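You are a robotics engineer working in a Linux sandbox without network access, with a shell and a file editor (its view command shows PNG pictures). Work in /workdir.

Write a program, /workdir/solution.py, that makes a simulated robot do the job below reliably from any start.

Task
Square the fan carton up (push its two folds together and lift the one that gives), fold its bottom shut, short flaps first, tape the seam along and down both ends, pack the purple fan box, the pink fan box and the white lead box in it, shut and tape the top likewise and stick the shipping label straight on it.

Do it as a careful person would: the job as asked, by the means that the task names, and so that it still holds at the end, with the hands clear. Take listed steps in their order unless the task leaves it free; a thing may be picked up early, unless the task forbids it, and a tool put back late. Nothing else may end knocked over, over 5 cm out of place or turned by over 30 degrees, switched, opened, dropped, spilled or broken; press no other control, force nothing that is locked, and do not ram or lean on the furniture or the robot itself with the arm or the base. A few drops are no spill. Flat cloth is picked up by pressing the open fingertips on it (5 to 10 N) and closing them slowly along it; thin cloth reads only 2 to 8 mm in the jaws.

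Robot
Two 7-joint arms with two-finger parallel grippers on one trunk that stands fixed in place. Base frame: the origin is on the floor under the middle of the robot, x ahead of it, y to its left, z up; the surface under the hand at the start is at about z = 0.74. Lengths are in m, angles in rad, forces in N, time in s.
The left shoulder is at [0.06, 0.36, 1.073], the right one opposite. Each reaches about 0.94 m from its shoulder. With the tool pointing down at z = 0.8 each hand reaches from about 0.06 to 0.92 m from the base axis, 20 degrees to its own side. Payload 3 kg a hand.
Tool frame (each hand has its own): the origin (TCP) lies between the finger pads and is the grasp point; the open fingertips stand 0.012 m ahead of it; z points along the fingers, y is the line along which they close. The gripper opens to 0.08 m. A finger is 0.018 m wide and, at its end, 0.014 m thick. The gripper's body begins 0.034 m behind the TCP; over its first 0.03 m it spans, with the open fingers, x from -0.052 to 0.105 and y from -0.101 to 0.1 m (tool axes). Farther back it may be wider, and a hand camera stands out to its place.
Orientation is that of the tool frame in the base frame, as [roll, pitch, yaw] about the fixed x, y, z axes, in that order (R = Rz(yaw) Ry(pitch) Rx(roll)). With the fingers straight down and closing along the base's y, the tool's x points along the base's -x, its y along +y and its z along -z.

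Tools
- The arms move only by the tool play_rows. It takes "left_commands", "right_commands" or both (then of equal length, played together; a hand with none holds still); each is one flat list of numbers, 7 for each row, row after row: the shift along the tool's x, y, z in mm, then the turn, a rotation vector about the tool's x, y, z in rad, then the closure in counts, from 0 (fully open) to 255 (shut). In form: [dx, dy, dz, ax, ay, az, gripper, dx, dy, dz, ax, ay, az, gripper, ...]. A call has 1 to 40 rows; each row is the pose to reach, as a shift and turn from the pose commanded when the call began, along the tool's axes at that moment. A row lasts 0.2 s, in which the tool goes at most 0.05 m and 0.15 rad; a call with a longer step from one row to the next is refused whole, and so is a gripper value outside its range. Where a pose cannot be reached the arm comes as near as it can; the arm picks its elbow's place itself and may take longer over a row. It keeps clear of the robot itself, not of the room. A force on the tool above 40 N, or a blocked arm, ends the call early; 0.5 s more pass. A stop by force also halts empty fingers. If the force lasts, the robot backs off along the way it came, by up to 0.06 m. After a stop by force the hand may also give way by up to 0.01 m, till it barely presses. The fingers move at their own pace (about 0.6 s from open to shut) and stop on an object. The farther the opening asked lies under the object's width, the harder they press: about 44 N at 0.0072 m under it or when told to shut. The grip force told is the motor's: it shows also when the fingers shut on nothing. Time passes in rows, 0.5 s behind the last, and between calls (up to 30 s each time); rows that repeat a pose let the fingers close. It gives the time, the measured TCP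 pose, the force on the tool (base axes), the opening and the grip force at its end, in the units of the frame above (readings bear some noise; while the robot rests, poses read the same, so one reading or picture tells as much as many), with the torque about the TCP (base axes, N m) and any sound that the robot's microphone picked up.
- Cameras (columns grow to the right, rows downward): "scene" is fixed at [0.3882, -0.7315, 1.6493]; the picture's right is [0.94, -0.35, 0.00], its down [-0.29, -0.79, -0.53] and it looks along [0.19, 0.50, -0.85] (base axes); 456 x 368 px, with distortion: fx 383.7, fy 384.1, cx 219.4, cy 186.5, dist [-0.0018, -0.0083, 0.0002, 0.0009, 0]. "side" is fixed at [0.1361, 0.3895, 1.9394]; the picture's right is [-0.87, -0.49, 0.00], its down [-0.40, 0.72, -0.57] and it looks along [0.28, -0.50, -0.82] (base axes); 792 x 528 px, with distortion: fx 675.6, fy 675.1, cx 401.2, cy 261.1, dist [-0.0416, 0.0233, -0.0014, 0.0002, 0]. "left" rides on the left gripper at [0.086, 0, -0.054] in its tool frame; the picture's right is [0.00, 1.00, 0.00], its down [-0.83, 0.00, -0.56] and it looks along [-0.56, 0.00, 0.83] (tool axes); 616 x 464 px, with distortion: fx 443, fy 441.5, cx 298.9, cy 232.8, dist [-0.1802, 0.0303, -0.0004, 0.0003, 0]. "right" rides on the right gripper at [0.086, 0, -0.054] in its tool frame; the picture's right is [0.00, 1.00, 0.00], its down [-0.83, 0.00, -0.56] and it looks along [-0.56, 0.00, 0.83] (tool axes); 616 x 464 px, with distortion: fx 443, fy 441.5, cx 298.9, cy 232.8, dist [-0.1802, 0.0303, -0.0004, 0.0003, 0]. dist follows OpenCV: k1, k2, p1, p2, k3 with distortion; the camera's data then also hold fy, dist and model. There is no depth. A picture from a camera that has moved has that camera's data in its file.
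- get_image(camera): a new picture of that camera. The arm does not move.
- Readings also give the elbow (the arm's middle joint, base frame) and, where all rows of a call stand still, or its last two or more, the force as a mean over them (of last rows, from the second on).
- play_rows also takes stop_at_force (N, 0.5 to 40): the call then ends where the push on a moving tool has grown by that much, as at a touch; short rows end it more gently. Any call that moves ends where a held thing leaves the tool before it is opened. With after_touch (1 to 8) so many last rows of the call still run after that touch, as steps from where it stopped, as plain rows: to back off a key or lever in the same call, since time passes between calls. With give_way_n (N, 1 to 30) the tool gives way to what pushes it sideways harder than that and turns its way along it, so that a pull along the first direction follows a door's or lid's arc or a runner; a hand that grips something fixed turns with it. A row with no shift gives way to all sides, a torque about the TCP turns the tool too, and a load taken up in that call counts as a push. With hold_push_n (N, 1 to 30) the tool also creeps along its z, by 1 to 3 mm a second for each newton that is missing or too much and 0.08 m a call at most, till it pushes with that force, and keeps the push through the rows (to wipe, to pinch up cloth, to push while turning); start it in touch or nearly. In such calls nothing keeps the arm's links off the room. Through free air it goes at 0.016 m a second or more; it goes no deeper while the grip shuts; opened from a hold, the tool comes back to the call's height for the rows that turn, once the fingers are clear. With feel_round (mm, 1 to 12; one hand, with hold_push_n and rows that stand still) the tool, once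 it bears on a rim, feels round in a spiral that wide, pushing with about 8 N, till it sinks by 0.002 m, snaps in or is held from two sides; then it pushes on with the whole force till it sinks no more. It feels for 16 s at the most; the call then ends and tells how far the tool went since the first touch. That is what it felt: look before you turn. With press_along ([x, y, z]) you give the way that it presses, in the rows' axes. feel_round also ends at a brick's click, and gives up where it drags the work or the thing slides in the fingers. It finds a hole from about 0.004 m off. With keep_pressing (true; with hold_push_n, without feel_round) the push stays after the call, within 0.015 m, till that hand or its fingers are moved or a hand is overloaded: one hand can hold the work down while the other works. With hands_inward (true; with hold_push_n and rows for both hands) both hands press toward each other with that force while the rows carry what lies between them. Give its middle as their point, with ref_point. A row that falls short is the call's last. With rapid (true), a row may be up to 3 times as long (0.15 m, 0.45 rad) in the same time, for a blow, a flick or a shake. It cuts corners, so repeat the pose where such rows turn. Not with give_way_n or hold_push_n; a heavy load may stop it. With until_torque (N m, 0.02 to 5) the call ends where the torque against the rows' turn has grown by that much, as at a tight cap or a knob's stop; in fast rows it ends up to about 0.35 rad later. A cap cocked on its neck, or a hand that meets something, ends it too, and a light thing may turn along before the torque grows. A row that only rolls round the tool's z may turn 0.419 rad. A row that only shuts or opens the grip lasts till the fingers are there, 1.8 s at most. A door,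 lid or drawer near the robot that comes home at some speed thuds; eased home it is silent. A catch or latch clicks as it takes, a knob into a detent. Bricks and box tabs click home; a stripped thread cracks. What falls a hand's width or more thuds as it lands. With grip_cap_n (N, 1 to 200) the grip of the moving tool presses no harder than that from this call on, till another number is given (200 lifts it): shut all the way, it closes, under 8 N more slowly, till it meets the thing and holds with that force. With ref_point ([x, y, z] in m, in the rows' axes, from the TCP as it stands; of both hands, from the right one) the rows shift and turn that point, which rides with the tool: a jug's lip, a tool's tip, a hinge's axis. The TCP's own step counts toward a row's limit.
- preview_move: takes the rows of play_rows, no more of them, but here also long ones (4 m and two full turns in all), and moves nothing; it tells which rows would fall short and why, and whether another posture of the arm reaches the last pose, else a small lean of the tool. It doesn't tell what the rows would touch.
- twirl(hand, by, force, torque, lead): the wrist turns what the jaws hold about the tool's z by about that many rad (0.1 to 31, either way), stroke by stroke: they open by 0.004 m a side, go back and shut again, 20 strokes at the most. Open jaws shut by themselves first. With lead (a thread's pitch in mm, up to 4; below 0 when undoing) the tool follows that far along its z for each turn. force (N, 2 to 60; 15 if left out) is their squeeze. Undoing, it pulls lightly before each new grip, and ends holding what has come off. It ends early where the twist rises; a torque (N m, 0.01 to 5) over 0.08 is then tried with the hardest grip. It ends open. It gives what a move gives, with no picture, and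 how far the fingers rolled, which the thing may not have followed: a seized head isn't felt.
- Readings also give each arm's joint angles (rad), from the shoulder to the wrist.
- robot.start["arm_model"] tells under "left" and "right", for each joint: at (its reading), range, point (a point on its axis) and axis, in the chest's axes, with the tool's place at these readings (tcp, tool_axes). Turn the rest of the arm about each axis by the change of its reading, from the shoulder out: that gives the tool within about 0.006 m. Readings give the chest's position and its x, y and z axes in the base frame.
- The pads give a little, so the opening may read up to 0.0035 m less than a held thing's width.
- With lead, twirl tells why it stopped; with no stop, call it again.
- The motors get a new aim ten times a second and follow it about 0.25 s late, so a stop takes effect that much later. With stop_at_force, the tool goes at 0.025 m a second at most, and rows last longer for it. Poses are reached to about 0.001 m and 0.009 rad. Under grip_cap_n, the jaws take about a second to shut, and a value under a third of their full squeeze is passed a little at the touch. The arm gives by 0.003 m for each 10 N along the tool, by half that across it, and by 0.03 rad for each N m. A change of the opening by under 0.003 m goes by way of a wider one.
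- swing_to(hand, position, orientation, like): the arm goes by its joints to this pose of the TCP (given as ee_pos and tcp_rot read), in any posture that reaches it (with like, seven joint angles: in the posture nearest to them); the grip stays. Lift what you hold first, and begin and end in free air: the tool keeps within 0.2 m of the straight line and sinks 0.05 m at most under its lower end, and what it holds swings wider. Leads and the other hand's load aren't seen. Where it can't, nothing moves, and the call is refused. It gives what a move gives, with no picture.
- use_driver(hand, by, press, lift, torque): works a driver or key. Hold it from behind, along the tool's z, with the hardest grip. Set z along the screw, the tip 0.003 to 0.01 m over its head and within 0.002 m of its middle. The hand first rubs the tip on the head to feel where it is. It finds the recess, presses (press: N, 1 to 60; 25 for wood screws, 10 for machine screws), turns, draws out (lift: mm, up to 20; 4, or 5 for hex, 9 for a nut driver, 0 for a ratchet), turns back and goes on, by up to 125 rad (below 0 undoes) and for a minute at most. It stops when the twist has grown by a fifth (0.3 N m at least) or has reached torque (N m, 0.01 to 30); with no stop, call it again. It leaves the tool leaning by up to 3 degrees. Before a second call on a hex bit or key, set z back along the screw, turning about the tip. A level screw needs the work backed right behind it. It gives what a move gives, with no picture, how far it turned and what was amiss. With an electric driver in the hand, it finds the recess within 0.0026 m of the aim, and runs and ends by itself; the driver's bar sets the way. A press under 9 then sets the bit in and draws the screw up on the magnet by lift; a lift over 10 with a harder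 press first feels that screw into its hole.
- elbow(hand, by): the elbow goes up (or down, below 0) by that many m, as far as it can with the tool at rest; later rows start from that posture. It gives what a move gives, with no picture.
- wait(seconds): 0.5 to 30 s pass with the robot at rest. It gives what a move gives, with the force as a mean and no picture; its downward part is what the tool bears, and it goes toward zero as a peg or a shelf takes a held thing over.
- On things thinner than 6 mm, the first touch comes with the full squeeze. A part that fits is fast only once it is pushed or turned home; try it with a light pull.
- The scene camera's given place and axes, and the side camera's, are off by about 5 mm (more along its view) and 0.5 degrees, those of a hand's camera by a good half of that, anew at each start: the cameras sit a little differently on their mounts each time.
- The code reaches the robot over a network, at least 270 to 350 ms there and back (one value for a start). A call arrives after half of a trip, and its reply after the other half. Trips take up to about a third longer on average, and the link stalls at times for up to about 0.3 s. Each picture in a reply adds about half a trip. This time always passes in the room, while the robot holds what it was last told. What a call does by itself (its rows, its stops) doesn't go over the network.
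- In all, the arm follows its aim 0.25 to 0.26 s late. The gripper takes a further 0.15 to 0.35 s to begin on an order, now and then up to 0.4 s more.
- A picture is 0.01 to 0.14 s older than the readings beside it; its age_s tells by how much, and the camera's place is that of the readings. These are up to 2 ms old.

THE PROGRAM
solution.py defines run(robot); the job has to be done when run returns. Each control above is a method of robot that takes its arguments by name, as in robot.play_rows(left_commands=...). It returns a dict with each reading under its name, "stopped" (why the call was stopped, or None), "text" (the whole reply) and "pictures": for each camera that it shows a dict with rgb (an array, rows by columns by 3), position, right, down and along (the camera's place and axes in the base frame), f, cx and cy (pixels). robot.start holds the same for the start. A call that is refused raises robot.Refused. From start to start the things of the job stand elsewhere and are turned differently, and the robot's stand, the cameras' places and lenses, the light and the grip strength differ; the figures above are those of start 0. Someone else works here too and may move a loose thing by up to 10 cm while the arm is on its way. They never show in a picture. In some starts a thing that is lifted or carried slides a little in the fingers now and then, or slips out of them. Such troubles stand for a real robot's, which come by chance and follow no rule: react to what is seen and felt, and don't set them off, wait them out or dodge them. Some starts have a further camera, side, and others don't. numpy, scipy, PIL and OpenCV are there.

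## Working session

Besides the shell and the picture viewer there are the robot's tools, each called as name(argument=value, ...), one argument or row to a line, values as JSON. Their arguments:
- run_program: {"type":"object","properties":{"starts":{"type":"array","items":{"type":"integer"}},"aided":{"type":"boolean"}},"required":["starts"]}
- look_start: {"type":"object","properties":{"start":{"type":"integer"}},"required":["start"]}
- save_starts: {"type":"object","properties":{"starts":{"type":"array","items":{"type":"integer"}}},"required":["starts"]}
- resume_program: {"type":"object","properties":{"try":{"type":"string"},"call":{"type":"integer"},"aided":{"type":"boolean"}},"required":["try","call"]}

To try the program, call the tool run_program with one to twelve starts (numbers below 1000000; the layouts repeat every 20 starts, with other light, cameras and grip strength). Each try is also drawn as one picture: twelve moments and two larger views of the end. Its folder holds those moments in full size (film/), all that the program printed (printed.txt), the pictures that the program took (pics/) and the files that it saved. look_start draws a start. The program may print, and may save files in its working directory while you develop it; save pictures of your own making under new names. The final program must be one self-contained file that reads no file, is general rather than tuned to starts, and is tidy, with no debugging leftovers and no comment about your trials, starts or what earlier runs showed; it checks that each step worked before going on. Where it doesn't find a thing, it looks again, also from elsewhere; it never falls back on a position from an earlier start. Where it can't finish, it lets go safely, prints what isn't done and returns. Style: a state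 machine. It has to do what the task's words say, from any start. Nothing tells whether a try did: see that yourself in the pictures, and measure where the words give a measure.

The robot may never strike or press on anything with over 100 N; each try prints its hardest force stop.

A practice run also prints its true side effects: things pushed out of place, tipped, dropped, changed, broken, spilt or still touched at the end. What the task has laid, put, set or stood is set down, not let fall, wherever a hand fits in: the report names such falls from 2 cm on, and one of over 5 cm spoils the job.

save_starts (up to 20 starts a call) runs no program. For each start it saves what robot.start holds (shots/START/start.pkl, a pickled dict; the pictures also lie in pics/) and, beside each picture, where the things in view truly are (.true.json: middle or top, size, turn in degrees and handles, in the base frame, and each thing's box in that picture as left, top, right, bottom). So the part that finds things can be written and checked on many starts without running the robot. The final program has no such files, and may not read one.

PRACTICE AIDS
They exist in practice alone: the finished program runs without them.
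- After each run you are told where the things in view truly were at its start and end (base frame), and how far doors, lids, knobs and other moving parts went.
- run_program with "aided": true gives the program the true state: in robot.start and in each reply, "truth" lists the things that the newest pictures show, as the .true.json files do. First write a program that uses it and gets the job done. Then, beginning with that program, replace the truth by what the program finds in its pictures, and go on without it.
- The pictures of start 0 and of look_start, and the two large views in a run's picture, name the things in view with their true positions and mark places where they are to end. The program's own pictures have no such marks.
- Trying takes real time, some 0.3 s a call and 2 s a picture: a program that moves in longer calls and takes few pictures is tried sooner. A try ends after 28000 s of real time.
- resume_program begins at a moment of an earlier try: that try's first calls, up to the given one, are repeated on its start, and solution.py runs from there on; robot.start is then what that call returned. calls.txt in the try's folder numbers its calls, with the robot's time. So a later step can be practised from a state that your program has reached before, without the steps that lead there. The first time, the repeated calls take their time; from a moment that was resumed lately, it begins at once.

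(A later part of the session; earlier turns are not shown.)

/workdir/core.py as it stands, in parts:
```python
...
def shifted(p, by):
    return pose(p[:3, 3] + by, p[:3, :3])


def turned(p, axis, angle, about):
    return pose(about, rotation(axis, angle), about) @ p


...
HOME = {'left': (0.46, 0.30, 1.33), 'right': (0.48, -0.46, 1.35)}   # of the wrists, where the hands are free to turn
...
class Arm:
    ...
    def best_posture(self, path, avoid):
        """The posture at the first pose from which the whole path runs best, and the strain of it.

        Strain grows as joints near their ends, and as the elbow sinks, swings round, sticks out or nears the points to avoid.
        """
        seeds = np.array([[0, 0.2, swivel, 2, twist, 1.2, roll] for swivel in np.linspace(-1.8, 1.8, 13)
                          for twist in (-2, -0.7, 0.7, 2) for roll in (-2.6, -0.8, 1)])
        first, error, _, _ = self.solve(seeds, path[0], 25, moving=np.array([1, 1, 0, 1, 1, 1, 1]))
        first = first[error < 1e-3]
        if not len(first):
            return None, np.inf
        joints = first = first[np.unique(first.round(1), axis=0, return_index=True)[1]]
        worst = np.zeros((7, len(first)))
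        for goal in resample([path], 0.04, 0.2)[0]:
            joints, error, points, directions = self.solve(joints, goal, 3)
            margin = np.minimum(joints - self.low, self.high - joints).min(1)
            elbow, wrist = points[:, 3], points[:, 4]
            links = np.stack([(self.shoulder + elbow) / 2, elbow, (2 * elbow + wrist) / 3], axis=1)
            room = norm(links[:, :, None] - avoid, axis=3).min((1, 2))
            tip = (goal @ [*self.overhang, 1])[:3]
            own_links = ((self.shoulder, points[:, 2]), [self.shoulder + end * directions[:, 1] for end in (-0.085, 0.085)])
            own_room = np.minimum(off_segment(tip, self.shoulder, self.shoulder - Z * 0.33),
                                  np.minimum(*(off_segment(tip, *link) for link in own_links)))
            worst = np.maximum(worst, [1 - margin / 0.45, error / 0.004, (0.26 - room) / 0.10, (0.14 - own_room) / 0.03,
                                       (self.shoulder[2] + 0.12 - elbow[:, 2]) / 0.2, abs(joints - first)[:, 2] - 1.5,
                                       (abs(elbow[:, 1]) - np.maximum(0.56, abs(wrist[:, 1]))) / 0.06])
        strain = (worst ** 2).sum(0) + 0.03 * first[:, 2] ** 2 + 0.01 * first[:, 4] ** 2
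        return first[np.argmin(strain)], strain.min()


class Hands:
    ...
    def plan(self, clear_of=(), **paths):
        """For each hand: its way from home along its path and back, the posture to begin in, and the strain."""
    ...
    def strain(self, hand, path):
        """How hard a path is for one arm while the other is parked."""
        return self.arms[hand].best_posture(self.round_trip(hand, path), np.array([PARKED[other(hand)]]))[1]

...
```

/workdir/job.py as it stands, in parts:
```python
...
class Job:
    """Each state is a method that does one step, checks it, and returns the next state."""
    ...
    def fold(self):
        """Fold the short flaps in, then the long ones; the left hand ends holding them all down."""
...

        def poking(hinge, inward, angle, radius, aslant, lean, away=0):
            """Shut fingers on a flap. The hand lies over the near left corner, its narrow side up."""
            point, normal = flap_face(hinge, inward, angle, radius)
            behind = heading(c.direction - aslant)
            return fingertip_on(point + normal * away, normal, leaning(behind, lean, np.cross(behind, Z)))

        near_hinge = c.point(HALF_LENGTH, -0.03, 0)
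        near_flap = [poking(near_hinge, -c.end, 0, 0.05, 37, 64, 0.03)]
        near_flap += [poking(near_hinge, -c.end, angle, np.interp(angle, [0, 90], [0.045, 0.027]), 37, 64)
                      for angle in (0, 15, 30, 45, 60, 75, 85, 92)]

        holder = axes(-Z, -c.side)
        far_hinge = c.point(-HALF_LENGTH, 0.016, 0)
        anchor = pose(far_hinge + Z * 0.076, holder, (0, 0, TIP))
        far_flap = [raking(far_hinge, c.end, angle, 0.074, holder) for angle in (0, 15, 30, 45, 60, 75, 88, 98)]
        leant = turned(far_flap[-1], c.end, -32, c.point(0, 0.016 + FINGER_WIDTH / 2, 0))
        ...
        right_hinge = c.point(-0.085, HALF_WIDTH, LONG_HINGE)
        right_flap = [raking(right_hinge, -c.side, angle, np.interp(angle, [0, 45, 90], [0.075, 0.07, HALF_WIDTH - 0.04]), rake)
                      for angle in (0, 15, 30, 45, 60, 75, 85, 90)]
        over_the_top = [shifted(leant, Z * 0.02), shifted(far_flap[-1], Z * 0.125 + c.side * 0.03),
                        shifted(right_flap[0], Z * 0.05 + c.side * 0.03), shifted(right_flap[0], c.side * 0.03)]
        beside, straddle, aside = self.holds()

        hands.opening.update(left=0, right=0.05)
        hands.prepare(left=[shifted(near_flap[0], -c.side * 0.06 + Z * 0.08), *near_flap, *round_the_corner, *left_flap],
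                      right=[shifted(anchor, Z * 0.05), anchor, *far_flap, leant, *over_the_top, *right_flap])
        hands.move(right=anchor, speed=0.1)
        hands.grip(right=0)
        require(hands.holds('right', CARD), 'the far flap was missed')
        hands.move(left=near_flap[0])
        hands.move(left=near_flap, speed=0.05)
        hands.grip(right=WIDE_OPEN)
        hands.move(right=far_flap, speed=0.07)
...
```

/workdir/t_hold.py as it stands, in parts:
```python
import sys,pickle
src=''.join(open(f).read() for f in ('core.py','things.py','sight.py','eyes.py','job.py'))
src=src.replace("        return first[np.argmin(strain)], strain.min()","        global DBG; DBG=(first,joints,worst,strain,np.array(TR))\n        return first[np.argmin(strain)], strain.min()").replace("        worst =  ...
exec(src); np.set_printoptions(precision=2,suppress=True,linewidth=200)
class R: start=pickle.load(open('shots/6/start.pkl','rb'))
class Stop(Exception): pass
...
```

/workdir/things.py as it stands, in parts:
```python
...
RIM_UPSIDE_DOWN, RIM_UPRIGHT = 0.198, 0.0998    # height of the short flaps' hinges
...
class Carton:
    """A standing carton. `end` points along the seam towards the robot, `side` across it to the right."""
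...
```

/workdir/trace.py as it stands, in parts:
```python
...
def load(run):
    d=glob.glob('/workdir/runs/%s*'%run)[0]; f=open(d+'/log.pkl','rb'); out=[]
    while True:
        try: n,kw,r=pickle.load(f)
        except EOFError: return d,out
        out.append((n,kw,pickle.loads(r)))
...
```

```bash
cd /workdir; export OMP_NUM_THREADS=1 OPENBLAS_NUM_THREADS=1; cat > scan3.py <<'EOF'
import sys,pickle,itertools
src=''.join(open(f).read() for f in ('core.py','things.py','sight.py','eyes.py','job.py'))
exec(src.replace(", 37, 64",", AS, 64").replace("shifted(near_flap[0], -c.side * 0.06 + Z * 0.08)","turned(shifted(near_flap[0], -c.side * 0.06 + Z * 0.08),Z,EY,near_flap[0][:3,3])"))
class R: start=pickle.load(open('shots/6/start.pkl','rb'))
class Stop(Exception): pass
def one(a):
    global AS,EY
    rim,x=a; o='%.2f '%x
    for y in (-.14,-.20,-.27):
        d=290-140*x+88*y; o+='|%d'%d
        for AS,EY,hm in ((37,0,HOME['left']),(25,0,HOME['left']),(15,0,HOME['left']),(37,20,HOME['left']),(37,0,(.34,.25,1.28)),(37,0,(.36,.15,1.28)),(25,0,(.36,.2,1.28))):
            j=Job(R); h=j.hands; c=j.carton=Carton(x,y,d,90,rim); got={}; h.home['left']=hm
            def prep(**p): got.update(h.plan(left=p['left'],clear_of=p['right'])); raise Stop
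            h.prepare=prep
            try: j.fold()
            except Stop: pass
            o+=' %3.1f'%min(9.9,got['left'][2])
    return o
from multiprocessing import Pool
with Pool(2) as p:
    for rim in (RIM_UPRIGHT,RIM_UPSIDE_DOWN):
        for o in p.imap(one,[(rim,x) for x in (.39,.44,.48,.52,.55,.58,.61,.64)]): print(o,flush=True)
EOF
time timeout 560 python3 scan3.py
```

```text
0.39 |223 0.1 0.0 0.0 0.0 0.2 0.0 0.1|217 0.0 0.0 0.0 0.0 0.2 0.0 0.1|211 0.0 0.0 0.1 0.0 0.2 0.0 0.1
0.44 |216 0.0 0.0 0.0 0.0 0.2 0.0 0.1|210 0.0 0.0 0.0 0.0 0.2 0.0 0.1|204 0.0 0.0 0.0 0.0 0.2 0.0 0.1
0.48 |210 0.0 0.0 0.0 0.0 0.2 0.0 0.1|205 0.0 0.0 0.0 0.0 0.2 0.0 0.1|199 0.1 0.0 0.0 0.0 0.2 0.0 0.1
0.52 |204 0.0 0.0 0.0 0.0 0.2 0.0 0.1|199 0.1 0.0 0.0 0.0 0.2 0.0 0.1|193 0.2 0.1 0.1 0.1 0.2 0.0 0.1
0.55 |200 0.1 0.0 0.0 0.0 0.2 0.0 0.1|195 0.1 0.1 0.1 0.1 0.2 0.0 0.1|189 9.9 0.3 0.2 0.2 0.5 0.1 0.1
0.58 |196 0.2 0.2 0.2 0.2 0.2 0.1 0.1|191 9.9 0.5 0.6 0.7 0.4 0.2 0.2|185 1.9 0.7 9.9 1.3 0.8 1.2 0.5
0.61 |192 6.3 1.1 5.6 1.9 0.9 0.7 0.7|187 1.9 1.0 1.1 0.9 0.9 1.0 0.8|180 1.1 0.8 1.1 0.8 1.0 9.7 0.8
0.64 |188 1.9 3.2 1.2 1.3 1.3 9.9 1.2|182 9.4 1.6 0.9 1.2 1.1 9.9 1.2|176 1.2 1.1 0.8 1.1 1.0 9.9 1.1
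0.39 |223 0.0 0.0 0.0 0.0 0.2 0.0 0.1|217 0.0 0.0 0.0 0.0 0.2 0.0 0.1|211 0.0 0.0 0.0 0.0 0.2 0.0 0.1
0.44 |216 0.0 0.0 0.0 0.0 0.2 0.0 0.1|210 0.0 0.0 0.0 0.0 0.2 0.0 0.1|204 0.0 0.0 0.0 0.0 0.2 0.0 0.1
0.48 |210 0.0 0.0 0.0 0.0 0.2 0.0 0.1|205 0.0 0.0 0.0 0.0 0.2 0.0 0.1|199 0.1 0.0 0.0 0.0 0.2 0.0 0.1
0.52 |204 0.0 0.0 0.0 0.0 0.2 0.0 0.1|199 0.1 0.0 0.0 0.0 0.2 0.0 0.1|193 0.1 0.0 0.0 0.0 0.2 0.0 0.1
0.55 |200 0.1 0.0 0.0 0.0 0.2 0.0 0.1|195 0.1 0.0 0.0 0.0 0.2 0.0 0.1|189 0.1 0.0 0.0 0.0 0.3 0.1 0.1
0.58 |196 0.2 0.0 0.0 0.0 0.2 0.0 0.1|191 0.1 0.0 0.0 0.0 0.2 0.1 0.1|185 0.1 0.4 0.1 0.1 0.3 0.1 0.2
0.61 |192 0.2 0.2 0.2 0.2 0.3 0.2 0.2|187 0.1 0.3 0.6 0.6 0.3 0.4 0.3|180 0.1 0.3 0.4 0.6 0.4 0.5 0.3
0.64 |188 0.3 0.1 0.8 0.6 0.2 1.0 0.1|182 0.2 0.1 0.6 0.5 0.3 0.9 0.1|176 0.1 0.1 0.6 0.4 0.4 0.9 0.1
real	0m46.985s
user	1m29.164s
sys	0m0.137s
```

```bash
cd /workdir; export OMP_NUM_THREADS=1 OPENBLAS_NUM_THREADS=1; cat > t_hold.py <<'EOF'
import sys,pickle
src=''.join(open(f).read() for f in ('core.py','things.py','sight.py','eyes.py','job.py')).replace(", 37, 64",", AS, LE")
src=src.replace("        return first[np.argmin(strain)], strain.min()","        global DBG; DBG=(first,joints,worst,strain,np.array(TR))\n        return first[np.argmin(strain)], strain.min()").replace("        worst = np.zeros((7, len(first)))","        worst = np.zeros((7, len(first))); TR=[]").replace("            margin = np.minimum(joints - self.low","            TR.append(joints)\n            margin = np.minimum(joints - self.low")
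exec(src); np.set_printoptions(precision=2,suppress=True,linewidth=200)
class R: start=pickle.load(open('shots/6/start.pkl','rb'))
class Stop(Exception): pass
for x,y,d,AS,LE in ((.63,-.16,188,25,64),(.63,-.16,188,25,56)):
    j=Job(R); h=j.hands; c=j.carton=Carton(x,y,d,90,RIM_UPRIGHT); h.home['left']=(.36,.2,1.28)
    def prep(**p): h.plan(left=p['left']); raise Stop
    h.prepare=prep
    try: j.fold()
    except Stop: pass
    f,l,w,st,T=DBG; print(x,y,d)
    for i in np.argsort(st)[:3]: print(f[i],w[:,i],'%.2f'%st[i],T[:,i].min(0),T[:,i].max(0))
    i=np.argmin(st); print(T[::4,i])
EOF
python3 t_hold.py; cat clear.py
```

```text
0.63 -0.16 188
[-0.33 -0.49  0.9   2.39  1.93 -0.01 -3.07] [0.87 0.02 0.   0.   0.5  0.   0.  ] 1.07 [-1.26 -1.39  0.89  1.65  1.27 -0.15 -3.2 ] [-0.41 -0.55  2.09  2.61  2.8   0.7  -2.57]
[-0.04 -0.35  0.3   2.26 -2.38 -0.13  0.88] [0.87 1.63 0.   0.   0.   0.   0.  ] 3.48 [-0.14 -0.54 -0.29  1.89 -2.81 -0.11 -1.58] [ 0.8   0.73  0.87  2.73 -0.17  1.04  1.08]
[ 0.25 -0.36 -0.    2.37 -1.99 -0.04  0.4 ] [1.   5.53 0.   0.   0.   0.9  0.  ] 32.39 [ 0.36 -0.34 -2.4   1.8  -2.86 -0.58  0.27] [ 2.62  0.63  0.3   2.43 -1.81  0.83  1.34]
[[-0.47 -0.55  1.08  2.37  2.13  0.01 -3.18]
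 [-0.75 -0.83  1.56  2.28  2.51  0.04 -3.14]
 [-0.88 -1.08  1.87  2.04  2.7  -0.08 -3.02]
 [-1.11 -1.3   2.02  1.73  2.77 -0.11 -2.94]
 [-1.19 -1.35  2.03  1.67  2.78 -0.08 -2.93]
 [-1.14 -1.36  2.03  1.69  2.8  -0.09 -2.92]
 [-0.85 -1.2   1.86  2.27  2.73  0.4  -3.07]
 [-0.99 -1.18  1.83  2.24  2.61  0.57 -3.1 ]
 [-1.17 -1.06  2.01  1.99  2.12  0.4  -2.76]
 [-1.14 -0.91  1.97  2.11  1.89  0.42 -2.68]
 [-0.75 -0.62  1.51  2.43  1.6   0.4  -2.68]
 [-0.41 -0.82  0.89  2.61  1.27  0.7  -2.57]]
0.63 -0.16 188
[ 0.34 -0.27  0.3   2.25  2.3  -0.31 -3.64] [0.51 0.23 0.   0.   0.26 0.43 0.  ] 0.61 [-1.32 -1.3   0.73  1.67  1.38 -0.25 -3.34] [-0.02 -0.28  2.23  2.6   2.64  0.84 -2.52]
[-0.33 -0.58  0.9   2.55  1.37  0.11 -2.47] [0.51 6.58 0.   0.   0.58 0.   0.  ] 43.90 [-1.25 -1.51  1.    1.75  1.45 -0.2  -2.81] [-0.29 -0.37  2.25  2.6   2.61  1.1  -2.37]
[ 0.59 -0.43 -0.3   2.55 -1.34  0.08 -0.33] [1.   6.83 0.   0.   0.   0.66 0.  ] 48.05 [ 0.52 -0.37 -2.46  1.76 -2.86 -0.58 -0.05] [ 2.71  0.66  0.18  2.52 -1.54  0.64  1.38]
[[-0.02 -0.28  0.73  2.32  2.13 -0.25 -3.34]
 [-0.8  -0.63  1.7   2.26  2.25 -0.1  -2.96]
 [-1.05 -0.9   2.09  1.96  2.36 -0.17 -2.8 ]
 [-1.27 -1.08  2.22  1.73  2.36 -0.16 -2.75]
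 [-1.32 -1.16  2.22  1.68  2.38 -0.12 -2.73]
 [-1.2  -1.12  2.21  1.75  2.41 -0.17 -2.73]
 [-0.77 -1.26  1.79  2.42  2.64  0.61 -2.99]
 [-0.99 -1.26  1.82  2.19  2.47  0.58 -2.9 ]
 [-1.14 -1.2   1.95  1.97  2.05  0.51 -2.58]
 [-1.01 -1.01  1.79  2.22  1.9   0.58 -2.63]
 [-0.7  -0.86  1.35  2.49  1.62  0.66 -2.64]]
exec(open('core.py').read()+open('job.py').read())
def box(x0,x1,y0,y1,z0,z1,s=5):
    g=np.stack(np.meshgrid(*[np.linspace(a,b,max(2,int(abs(b-a)/s)+1)) for a,b in((x0,x1),(y0,y1),(z0,z1))],indexing='ij'),-1)
    m=np.ones(g.shape[:3],bool); m[1:-1,1:-1,1:-1]=0; return g[m]/1000
PARTS=dict(body=box(-20,20,-102,102,-100,-35),back=box(-52,-28,-15,15,-85,-44),cam=box(76,110,-13,13,-83,-48),
  link=np.array([[44*cos(a),44*sin(a),z] for a in range(0,360,15) for z in range(-170,-105,10)])/1000)
def finger(gap,sign): return np.array([[x,sign*(gap/2*1000+t),z] for z in(12,6,0,-6,-12,-18,-25,-34) for x in(-9,0,9) for t in(0,np.interp(z,[-25,-8,12],[26,15,14]))])/1000
def pts(T,P): return P@T[:3,:3].T+T[:3,3]
def dbox(P,c,R,h):
    q=np.abs((P-c)@R)-h; return (norm(np.maximum(q,0),axis=1)+np.minimum(q.max(1),0)).min()
def panels(c,ang):
    B=np.array([c.end,c.side,Z]).T; out={'walls':(c.point(0,0,-c.rim/2+.002),B,np.array([OUTER_LENGTH,OUTER_WIDTH,c.rim/2+.002]))}
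    for n,h,inw,L in(('near',c.point(HALF_LENGTH,0,0),-c.end,.098),('far',c.point(-HALF_LENGTH,0,0),c.end,.098),('left',c.point(0,-HALF_WIDTH,LONG_HINGE),c.side,.12),('right',c.point(0,HALF_WIDTH,LONG_HINGE),-c.side,.12)):
        a=ang.get(n,0); d=sin(a)*inw+cos(a)*Z; s=np.cross(Z,inw); out[n]=(h+d*.05,np.array([d,s,np.cross(d,s)]).T,np.array([.05,L,CARD/2]))
    return out
def clearance(T,c,ang):
    return min((round(dbox(pts(T,P),*b)*1000),pn,n) for pn,P in PARTS.items() for n,b in panels(c,ang).items())
def between(A,B):
    from scipy.spatial import cKDTree
    P=np.vstack(list(PARTS.values())); return round(cKDTree(pts(A,P)).query(pts(B,P))[0].min()*1000)
if __name__=='__main__':
    c=Carton([.53,-.13,.74],205,RIM_UPSIDE_DOWN)
    def poking(turn, hinge, inward, angle, radius, away=0):
        point, normal = flap_face(hinge, inward, angle, radius)
        return fingertip_on(point + normal * away, normal, turn)
    aslant=heading(c.direction-45); slim=lambda l:leaning(aslant,l,np.cross(aslant,Z))
    holder = axes(-Z, -c.side); far_hinge = c.point(-HALF_LENGTH, 0.025, 0)
    R0=raking(far_hinge, c.end, 98, 0.074, holder); R=turned(R0, c.end, -20, c.point(0, 0.025 + FINGER_WIDTH / 2, 0))
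    print('near',[clearance(poking(slim(68),c.point(HALF_LENGTH,-.03,0),-c.end,a,np.interp(a,[0,90],[.045,.028])),c,dict(near=a)) for a in(0,30,60,92)])
    for al,l0,l1,r in((.07,68,68,.062),(.09,68,45,.065),(.095,60,45,.07),(.095,55,55,.07),(.10,60,60,.07),(.09,45,45,.07)):
        T=[poking(slim(np.interp(a,[0,90],[l0,l1])),c.point(al,-HALF_WIDTH,LONG_HINGE),c.side,a,r) for a in(0,30,60,75,90)]
        print(al,l0,l1,r,[clearance(t,c,dict(near=92,far=95,left=a)) for t,a in zip(T,(0,30,60,75,90))],between(T[-1],R))
```

```bash
cd /workdir && wc -l core.py things.py sight.py eyes.py job.py dev.py && cat mk.sh && cat core.py
```

```text
  336 core.py
   92 things.py
  294 sight.py
  128 eyes.py
  754 job.py
   83 dev.py
 1687 total
#!/bin/bash
cd /workdir
{ cat ${SRC:-core.py things.py sight.py eyes.py job.py}; if [ -n "$1" ]; then echo "REPLAY=('$(basename $(ls -d runs/$1*))',$2)"; else echo "REPLAY=None"; fi; echo "LENIENT=${LENIENT:-0}"; echo "FORCED='${FORCED}'"; cat dev.py; } > solution.py
python3 -m py_compile solution.py
from collections import Counter

import cv2
import numpy as np
from scipy.ndimage import binary_fill_holes
from scipy.spatial.transform import Rotation

# ---------------------------------------------------------------------------
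# Geometry. Lengths are in metres, angles in degrees, poses are 4 x 4 matrices.
# ---------------------------------------------------------------------------

X, Y, Z = np.eye(3)
norm = np.linalg.norm
inv = np.linalg.inv


def cos(angle):
    return np.cos(np.radians(angle))


def sin(angle):
    return np.sin(np.radians(angle))


def unit(v):
    return np.asarray(v, float) / norm(v)


def heading(angle):
    """The level unit vector at this bearing."""
    return np.array([cos(angle), sin(angle), 0.0])


def bearing(v):
    return np.degrees(np.arctan2(v[1], v[0]))


def wrap(angle, period=360):
    return (angle + period / 2) % period - period / 2


def off_segment(point, start, end):
    """Distance of a point from each of many line segments."""
    run = end - start
    share = np.clip(((point - start) * run).sum(-1) / (run * run).sum(-1), 0, 1)
    return norm(start + share[..., None] * run - point, axis=-1)


def rotation(axis, angle):
    return Rotation.from_rotvec(unit(axis) * np.radians(angle)).as_matrix()


def axes(along, side):
    """The orientation whose z is `along` and whose x lies towards `side`."""
    z = unit(along)
    x = unit(side - z * (side @ z))
    return np.column_stack([x, np.cross(z, x), z])


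def leaning(side, angle, camera):
    """Fingers down, the camera towards `camera`, then the wrist leant over towards `side`."""
    return rotation(np.cross(Z, side), angle) @ axes(-Z, camera)


def pose(point=(0, 0, 0), turn=np.eye(3), at=(0, 0, 0)):
    """The pose with orientation `turn` that puts its own point `at` on `point`."""
    result = np.eye(4)
    result[:3, :3] = turn
    result[:3, 3] = np.asarray(point, float) - turn @ np.asarray(at, float)
    return result


def shifted(p, by):
    return pose(p[:3, 3] + by, p[:3, :3])


def turned(p, axis, angle, about):
    return pose(about, rotation(axis, angle), about) @ p


def step_between(a, b):
    """Shift and rotation vector from pose a to pose b, in the axes of a."""
    return a[:3, :3].T @ (b[:3, 3] - a[:3, 3]), Rotation.from_matrix(a[:3, :3].T @ b[:3, :3]).as_rotvec()


def blend(a, b, share):
    shift, turn = step_between(a, b)
    return a @ pose(shift * share, Rotation.from_rotvec(turn * share).as_matrix())


def resample(paths, longest, widest):
    """Cut paths that are played together into equal numbers of small steps."""
    rows = [[] for _ in paths]
    for k in range(1, max(map(len, paths))):
        legs = [(path[min(k - 1, len(path) - 1)], path[min(k, len(path) - 1)]) for path in paths]
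        steps = [step_between(*leg) for leg in legs]
        count = max(1, int(np.ceil(max(max(norm(d) / longest, norm(a) / widest) for d, a in steps) - 1e-6)))
        for row, leg in zip(rows, legs):
            row += [blend(*leg, i / count) for i in range(1, count + 1)]
    return rows


class Trouble(Exception):
    """A step did not work."""


# ---------------------------------------------------------------------------
# The arms
# ---------------------------------------------------------------------------

HANDS = ('left', 'right')
TIP = 0.012                     # the fingertips, ahead of the tool's origin
FINGER_WIDTH, FINGER_THICKNESS = 0.018, 0.014
WIDE_OPEN = 0.08
WRIST, CAMERA = (0, 0, -0.207), (0.10, 0, -0.07)   # in the tool's frame
HOME = {'left': (0.46, 0.30, 1.33), 'right': (0.48, -0.46, 1.35)}   # of the wrists, where the hands are free to turn
PARKED = {'left': (0.36, 0.58, 1.40), 'right': (0.38, -0.56, 1.40)}  # and where they are out of each other's way


def other(hand):
    return HANDS[hand == 'left']


class Arm:
    """Kinematics of one arm, worked for many postures at a time."""

    def __init__(self, start, hand):
        model = start['arm_model'][hand]
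        chest = pose(start['chest position'], np.array(start['chest axes']).T)
        self.rest = np.array(model['at'])
        self.low, self.high = np.array(model['range']).T
        self.low[3] = 0.5       # the elbow is straight here
        self.points = np.array(model['point']) @ chest[:3, :3].T + chest[:3, 3]
        self.axes = np.array([unit(a) for a in np.array(model['axis']) @ chest[:3, :3].T])
        tool = np.array(model['tool_axes'])
        self.tool = chest @ pose(model['tcp'], axes(tool[2], tool[0]))
        self.skew = np.cross(np.eye(3), self.axes[:, None])
        self.shoulder = self.points[0]
        self.overhang = CAMERA  # the point of the hand or its load that stands out most, in the tool's frame

    def chain(self, joints):
        """Tool position, tool orientation, joint points and joint axes of each posture."""
        change = (joints - self.rest)[..., None, None]
        turns = np.eye(3) + np.sin(change) * self.skew + (1 - np.cos(change)) * (self.skew @ self.skew)
        turn, shift = np.tile(np.eye(3), (len(joints), 1, 1)), 0
        points, directions = np.empty((2, len(joints), 7, 3))
        for i in range(7):
            points[:, i] = turn @ self.points[i] + shift
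            directions[:, i] = turn @ self.axes[i]
            turn = turn @ turns[:, i]
            shift = points[:, i] - turn @ self.points[i]
        return turn @ self.tool[:3, 3] + shift, turn @ self.tool[:3, :3], points, directions

    def solve(self, joints, goal, rounds, moving=np.ones(7)):
        """Bring each posture to the pose with the least joint motion, as the robot does."""
        for _ in range(rounds):
            place, turn, points, directions = self.chain(joints)
            twist = Rotation.from_matrix(goal[:3, :3] @ turn.transpose(0, 2, 1)).as_rotvec()
            error = np.hstack([goal[:3, 3] - place, 0.3 * twist])
            levers = np.dstack([np.cross(directions, place[:, None] - points), 0.3 * directions]) * moving[:, None]
            square = levers.transpose(0, 2, 1) @ levers + 1e-4 * np.eye(6)
            change = (levers @ np.linalg.solve(square, error[..., None]))[..., 0]
            change /= np.maximum(1, np.abs(change).max(1, keepdims=True) / 0.5)
            joints = np.clip(joints + change, self.low, self.high)
        return joints, norm(error, axis=1), points, directions

    def best_posture(self, path, avoid):
        """The posture at the first pose from which the whole path runs best, and the strain of it.

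        Strain grows as joints near their ends, and as the elbow sinks, swings round, sticks out or nears the points to avoid.
        """
        seeds = np.array([[0, 0.2, swivel, 2, twist, 1.2, roll] for swivel in np.linspace(-1.8, 1.8, 13)
                          for twist in (-2, -0.7, 0.7, 2) for roll in (-2.6, -0.8, 1)])
        first, error, _, _ = self.solve(seeds, path[0], 25, moving=np.array([1, 1, 0, 1, 1, 1, 1]))
        first = first[error < 1e-3]
        if not len(first):
            return None, np.inf
        joints = first = first[np.unique(first.round(1), axis=0, return_index=True)[1]]
        worst = np.zeros((7, len(first)))
        for goal in resample([path], 0.04, 0.2)[0]:
            joints, error, points, directions = self.solve(joints, goal, 3)
            margin = np.minimum(joints - self.low, self.high - joints).min(1)
            elbow, wrist = points[:, 3], points[:, 4]
            links = np.stack([(self.shoulder + elbow) / 2, elbow, (2 * elbow + wrist) / 3], axis=1)
            room = norm(links[:, :, None] - avoid, axis=3).min((1, 2))
            tip = (goal @ [*self.overhang, 1])[:3]
            own_links = ((self.shoulder, points[:, 2]), [self.shoulder + end * directions[:, 1] for end in (-0.085, 0.085)])
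            own_room = np.minimum(off_segment(tip, self.shoulder, self.shoulder - Z * 0.33),
                                  np.minimum(*(off_segment(tip, *link) for link in own_links)))
            worst = np.maximum(worst, [1 - margin / 0.45, error / 0.004, (0.26 - room) / 0.10, (0.14 - own_room) / 0.03,
                                       (self.shoulder[2] + 0.12 - elbow[:, 2]) / 0.2, abs(joints - first)[:, 2] - 1.5,
                                       (abs(elbow[:, 1]) - np.maximum(0.56, abs(wrist[:, 1]))) / 0.06])
        strain = (worst ** 2).sum(0) + 0.03 * first[:, 2] ** 2 + 0.01 * first[:, 4] ** 2
        return first[np.argmin(strain)], strain.min()


class Hands:
    """Both hands: what they were last told, what they read, and the moves that the job is made of."""

    def __init__(self, robot):
        self.robot = robot
        self.reply = robot.start
        self.arms = {hand: Arm(robot.start, hand) for hand in HANDS}
        self.aim = {hand: self.measured(hand) for hand in HANDS}
        self.opening = {hand: self.gap(hand) for hand in HANDS}
        self.home = dict(HOME)
        self.heard = []

    def measured(self, hand):
        turn = Rotation.from_euler('xyz', self.reply[hand + '_tcp_rot']).as_matrix()
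        return pose(self.reply[hand + '_ee_pos'], turn)

    def force(self, hand):
        return np.array(self.reply[hand + '_force'])

    def torque(self, hand):
        return np.array(self.reply[hand + '_moment'])

    def gap(self, hand):
        return self.reply[hand + '_finger_gap']

    def holds(self, hand, width):
        return max(width - 0.004, 0.0015) < self.gap(hand) < width + 0.004

    def wait(self, seconds):
        self.reply = self.robot.wait(seconds=seconds)

    def move(self, left=None, right=None, speed=0.2, spin=0.65, dwell=0, **options):
        """Take either hand or both through a pose or a list of poses. Tells whether a touch ended it."""
        goals = {hand: path for hand, path in zip(HANDS, (left, right)) if path is not None}
        paths = [[self.aim[hand]] + (path if isinstance(path, list) else [path]) for hand, path in goals.items()]
        rows = [row + row[-1:] * dwell for row in resample(paths, speed * 0.2, spin * 0.2)]
        for first in range(0, len(rows[0]), 40):
            if self._play({hand: row[first:first + 40] for hand, row in zip(goals, rows)}, options):
                return True
        return False

    def _play(self, rows, options):
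        commands = {}
        for hand, poses in rows.items():
            closure = round(255 * float(np.clip(1 - self.opening[hand] / WIDE_OPEN, 0, 1)))
            steps = [step_between(self.aim[hand], p) for p in poses]
            commands[hand + '_commands'] = [float(v) for d, a in steps for v in (*(d * 1000), *a, closure)]
        self.reply = self.robot.play_rows(**commands, **options)
        stopped, text = self.reply['stopped'], self.reply['text']
        self.heard += self.reply.get('heard', '').split(', ')
        touched = bool(stopped) and 'as much as was asked' in text
        for hand, poses in rows.items():
            if touched:
                way = poses[-1][:3, 3] - self.aim[hand][:3, 3]
                gone = (self.measured(hand)[:3, 3] - self.aim[hand][:3, 3]) @ way / max(way @ way, 1e-9)
                self.aim[hand] = blend(self.aim[hand], poses[-1], gone)
            else:
                self.aim[hand] = poses[-1]
        if stopped:
            self.settle(*(set(HANDS) - set(rows)))
        if (stopped and not touched) or 'out of reach' in text or 'leant' in text:
            self.settle(*(HANDS if 'is now the measured one' in text else rows))
            raise Trouble('a move was cut short: %s' % (stopped or 'out of reach'))
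        return touched

    def settle(self, *hands):
        """Count further moves from where the hands really are."""
        for hand in hands:
            self.aim[hand] = self.measured(hand)

    def shift(self, left=None, right=None, **options):
        """Move either hand or both by a vector."""
        goals = {hand: shifted(self.aim[hand], by) for hand, by in zip(HANDS, (left, right)) if by is not None}
        return self.move(**goals, **options)

    def touch(self, force, left=None, right=None):
        """Move on by a vector, at the most, until something is met. Tells whether it was."""
        return self.shift(left, right, speed=0.02, stop_at_force=force)

    def bear(self, force, reach, push=None, stiffness=2500, **ways):
        """Move either hand or both on along their ways till they push with this force. Tells how far that was.

        Unlike a touch, this leaves the other hand's push as it is.
        """
        gone = 0
        while gone < reach:
            missing = force - (push() if push else np.mean([-self.force(hand) @ way for hand, way in ways.items()]))
            if missing < min(0.12 * force, 1.5):
                return gone
            step = min(missing / stiffness, reach - gone + 1e-4)
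            self.shift(**{hand: way * step for hand, way in ways.items()}, speed=0.03, dwell=2)
            gone += step
        raise Trouble('nothing to press on for: %s' % ' and '.join(ways))

    def grip(self, left=None, right=None, **options):
        """Set the opening of either hand or both, standing still."""
        hands = {hand: gap for hand, gap in zip(HANDS, (left, right)) if gap is not None}
        self.opening.update(hands)
        self.move(**{hand: self.aim[hand] for hand in hands}, dwell=2, **options)

    def round_trip(self, hand, path):
        return [pose(self.home[hand], path[0][:3, :3], WRIST), *path, pose(self.home[hand], path[-1][:3, :3], WRIST)]

    def plan(self, clear_of=(), **paths):
        """For each hand: its way from home along its path and back, the posture to begin in, and the strain."""
        plans = {}
        for hand, path in paths.items():
            others = paths.get(other(hand), [self.aim[other(hand)], *clear_of])
            avoid = [p[:3, 3] - back * p[:3, 2] for p in others for back in (0.06, 0.22)]
            trip = self.round_trip(hand, path)
            plans[hand] = (trip, *self.arms[hand].best_posture(trip, np.array(avoid)))
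        return plans

    def strain(self, hand, path):
        """How hard a path is for one arm while the other is parked."""
        return self.arms[hand].best_posture(self.round_trip(hand, path), np.array([PARKED[other(hand)]]))[1]

    def park(self, hand):
        self.prepare(**{hand: [pose(PARKED[hand], axes(-Z, -X), WRIST)]})

    def go_home(self, *hands):
        self.move(**{hand: pose(self.home[hand], self.aim[hand][:3, :3], WRIST) for hand in hands})

    def prepare(self, clear_of=(), **paths):
        """By way of home, bring each hand to the first pose of its path, in a posture that suits all of it."""
        self.go_home(*paths)
        for hand, (trip, posture, _) in self.plan(clear_of, **paths).items():
            self.swing(hand, trip[0], posture)
        self.move(**{hand: path[0] for hand, path in paths.items()}, dwell=2)

    def swing(self, hand, goal, posture):
        if posture is None:
            raise Trouble('the %s arm has no posture for its next step' % hand)
        angles = (Rotation.from_rotvec([1e-4, 2e-4, 0]) * Rotation.from_matrix(goal[:3, :3])).as_euler('xyz')
        self.reply = self.robot.swing_to(hand=hand, position=goal[:3, 3].tolist(), orientation=angles.tolist(),
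                                         like=posture.tolist())
        self.aim[hand] = goal
        if self.reply['stopped']:
            self.settle(*HANDS)
            raise Trouble('a swing was cut short: %s' % self.reply['stopped'])
```

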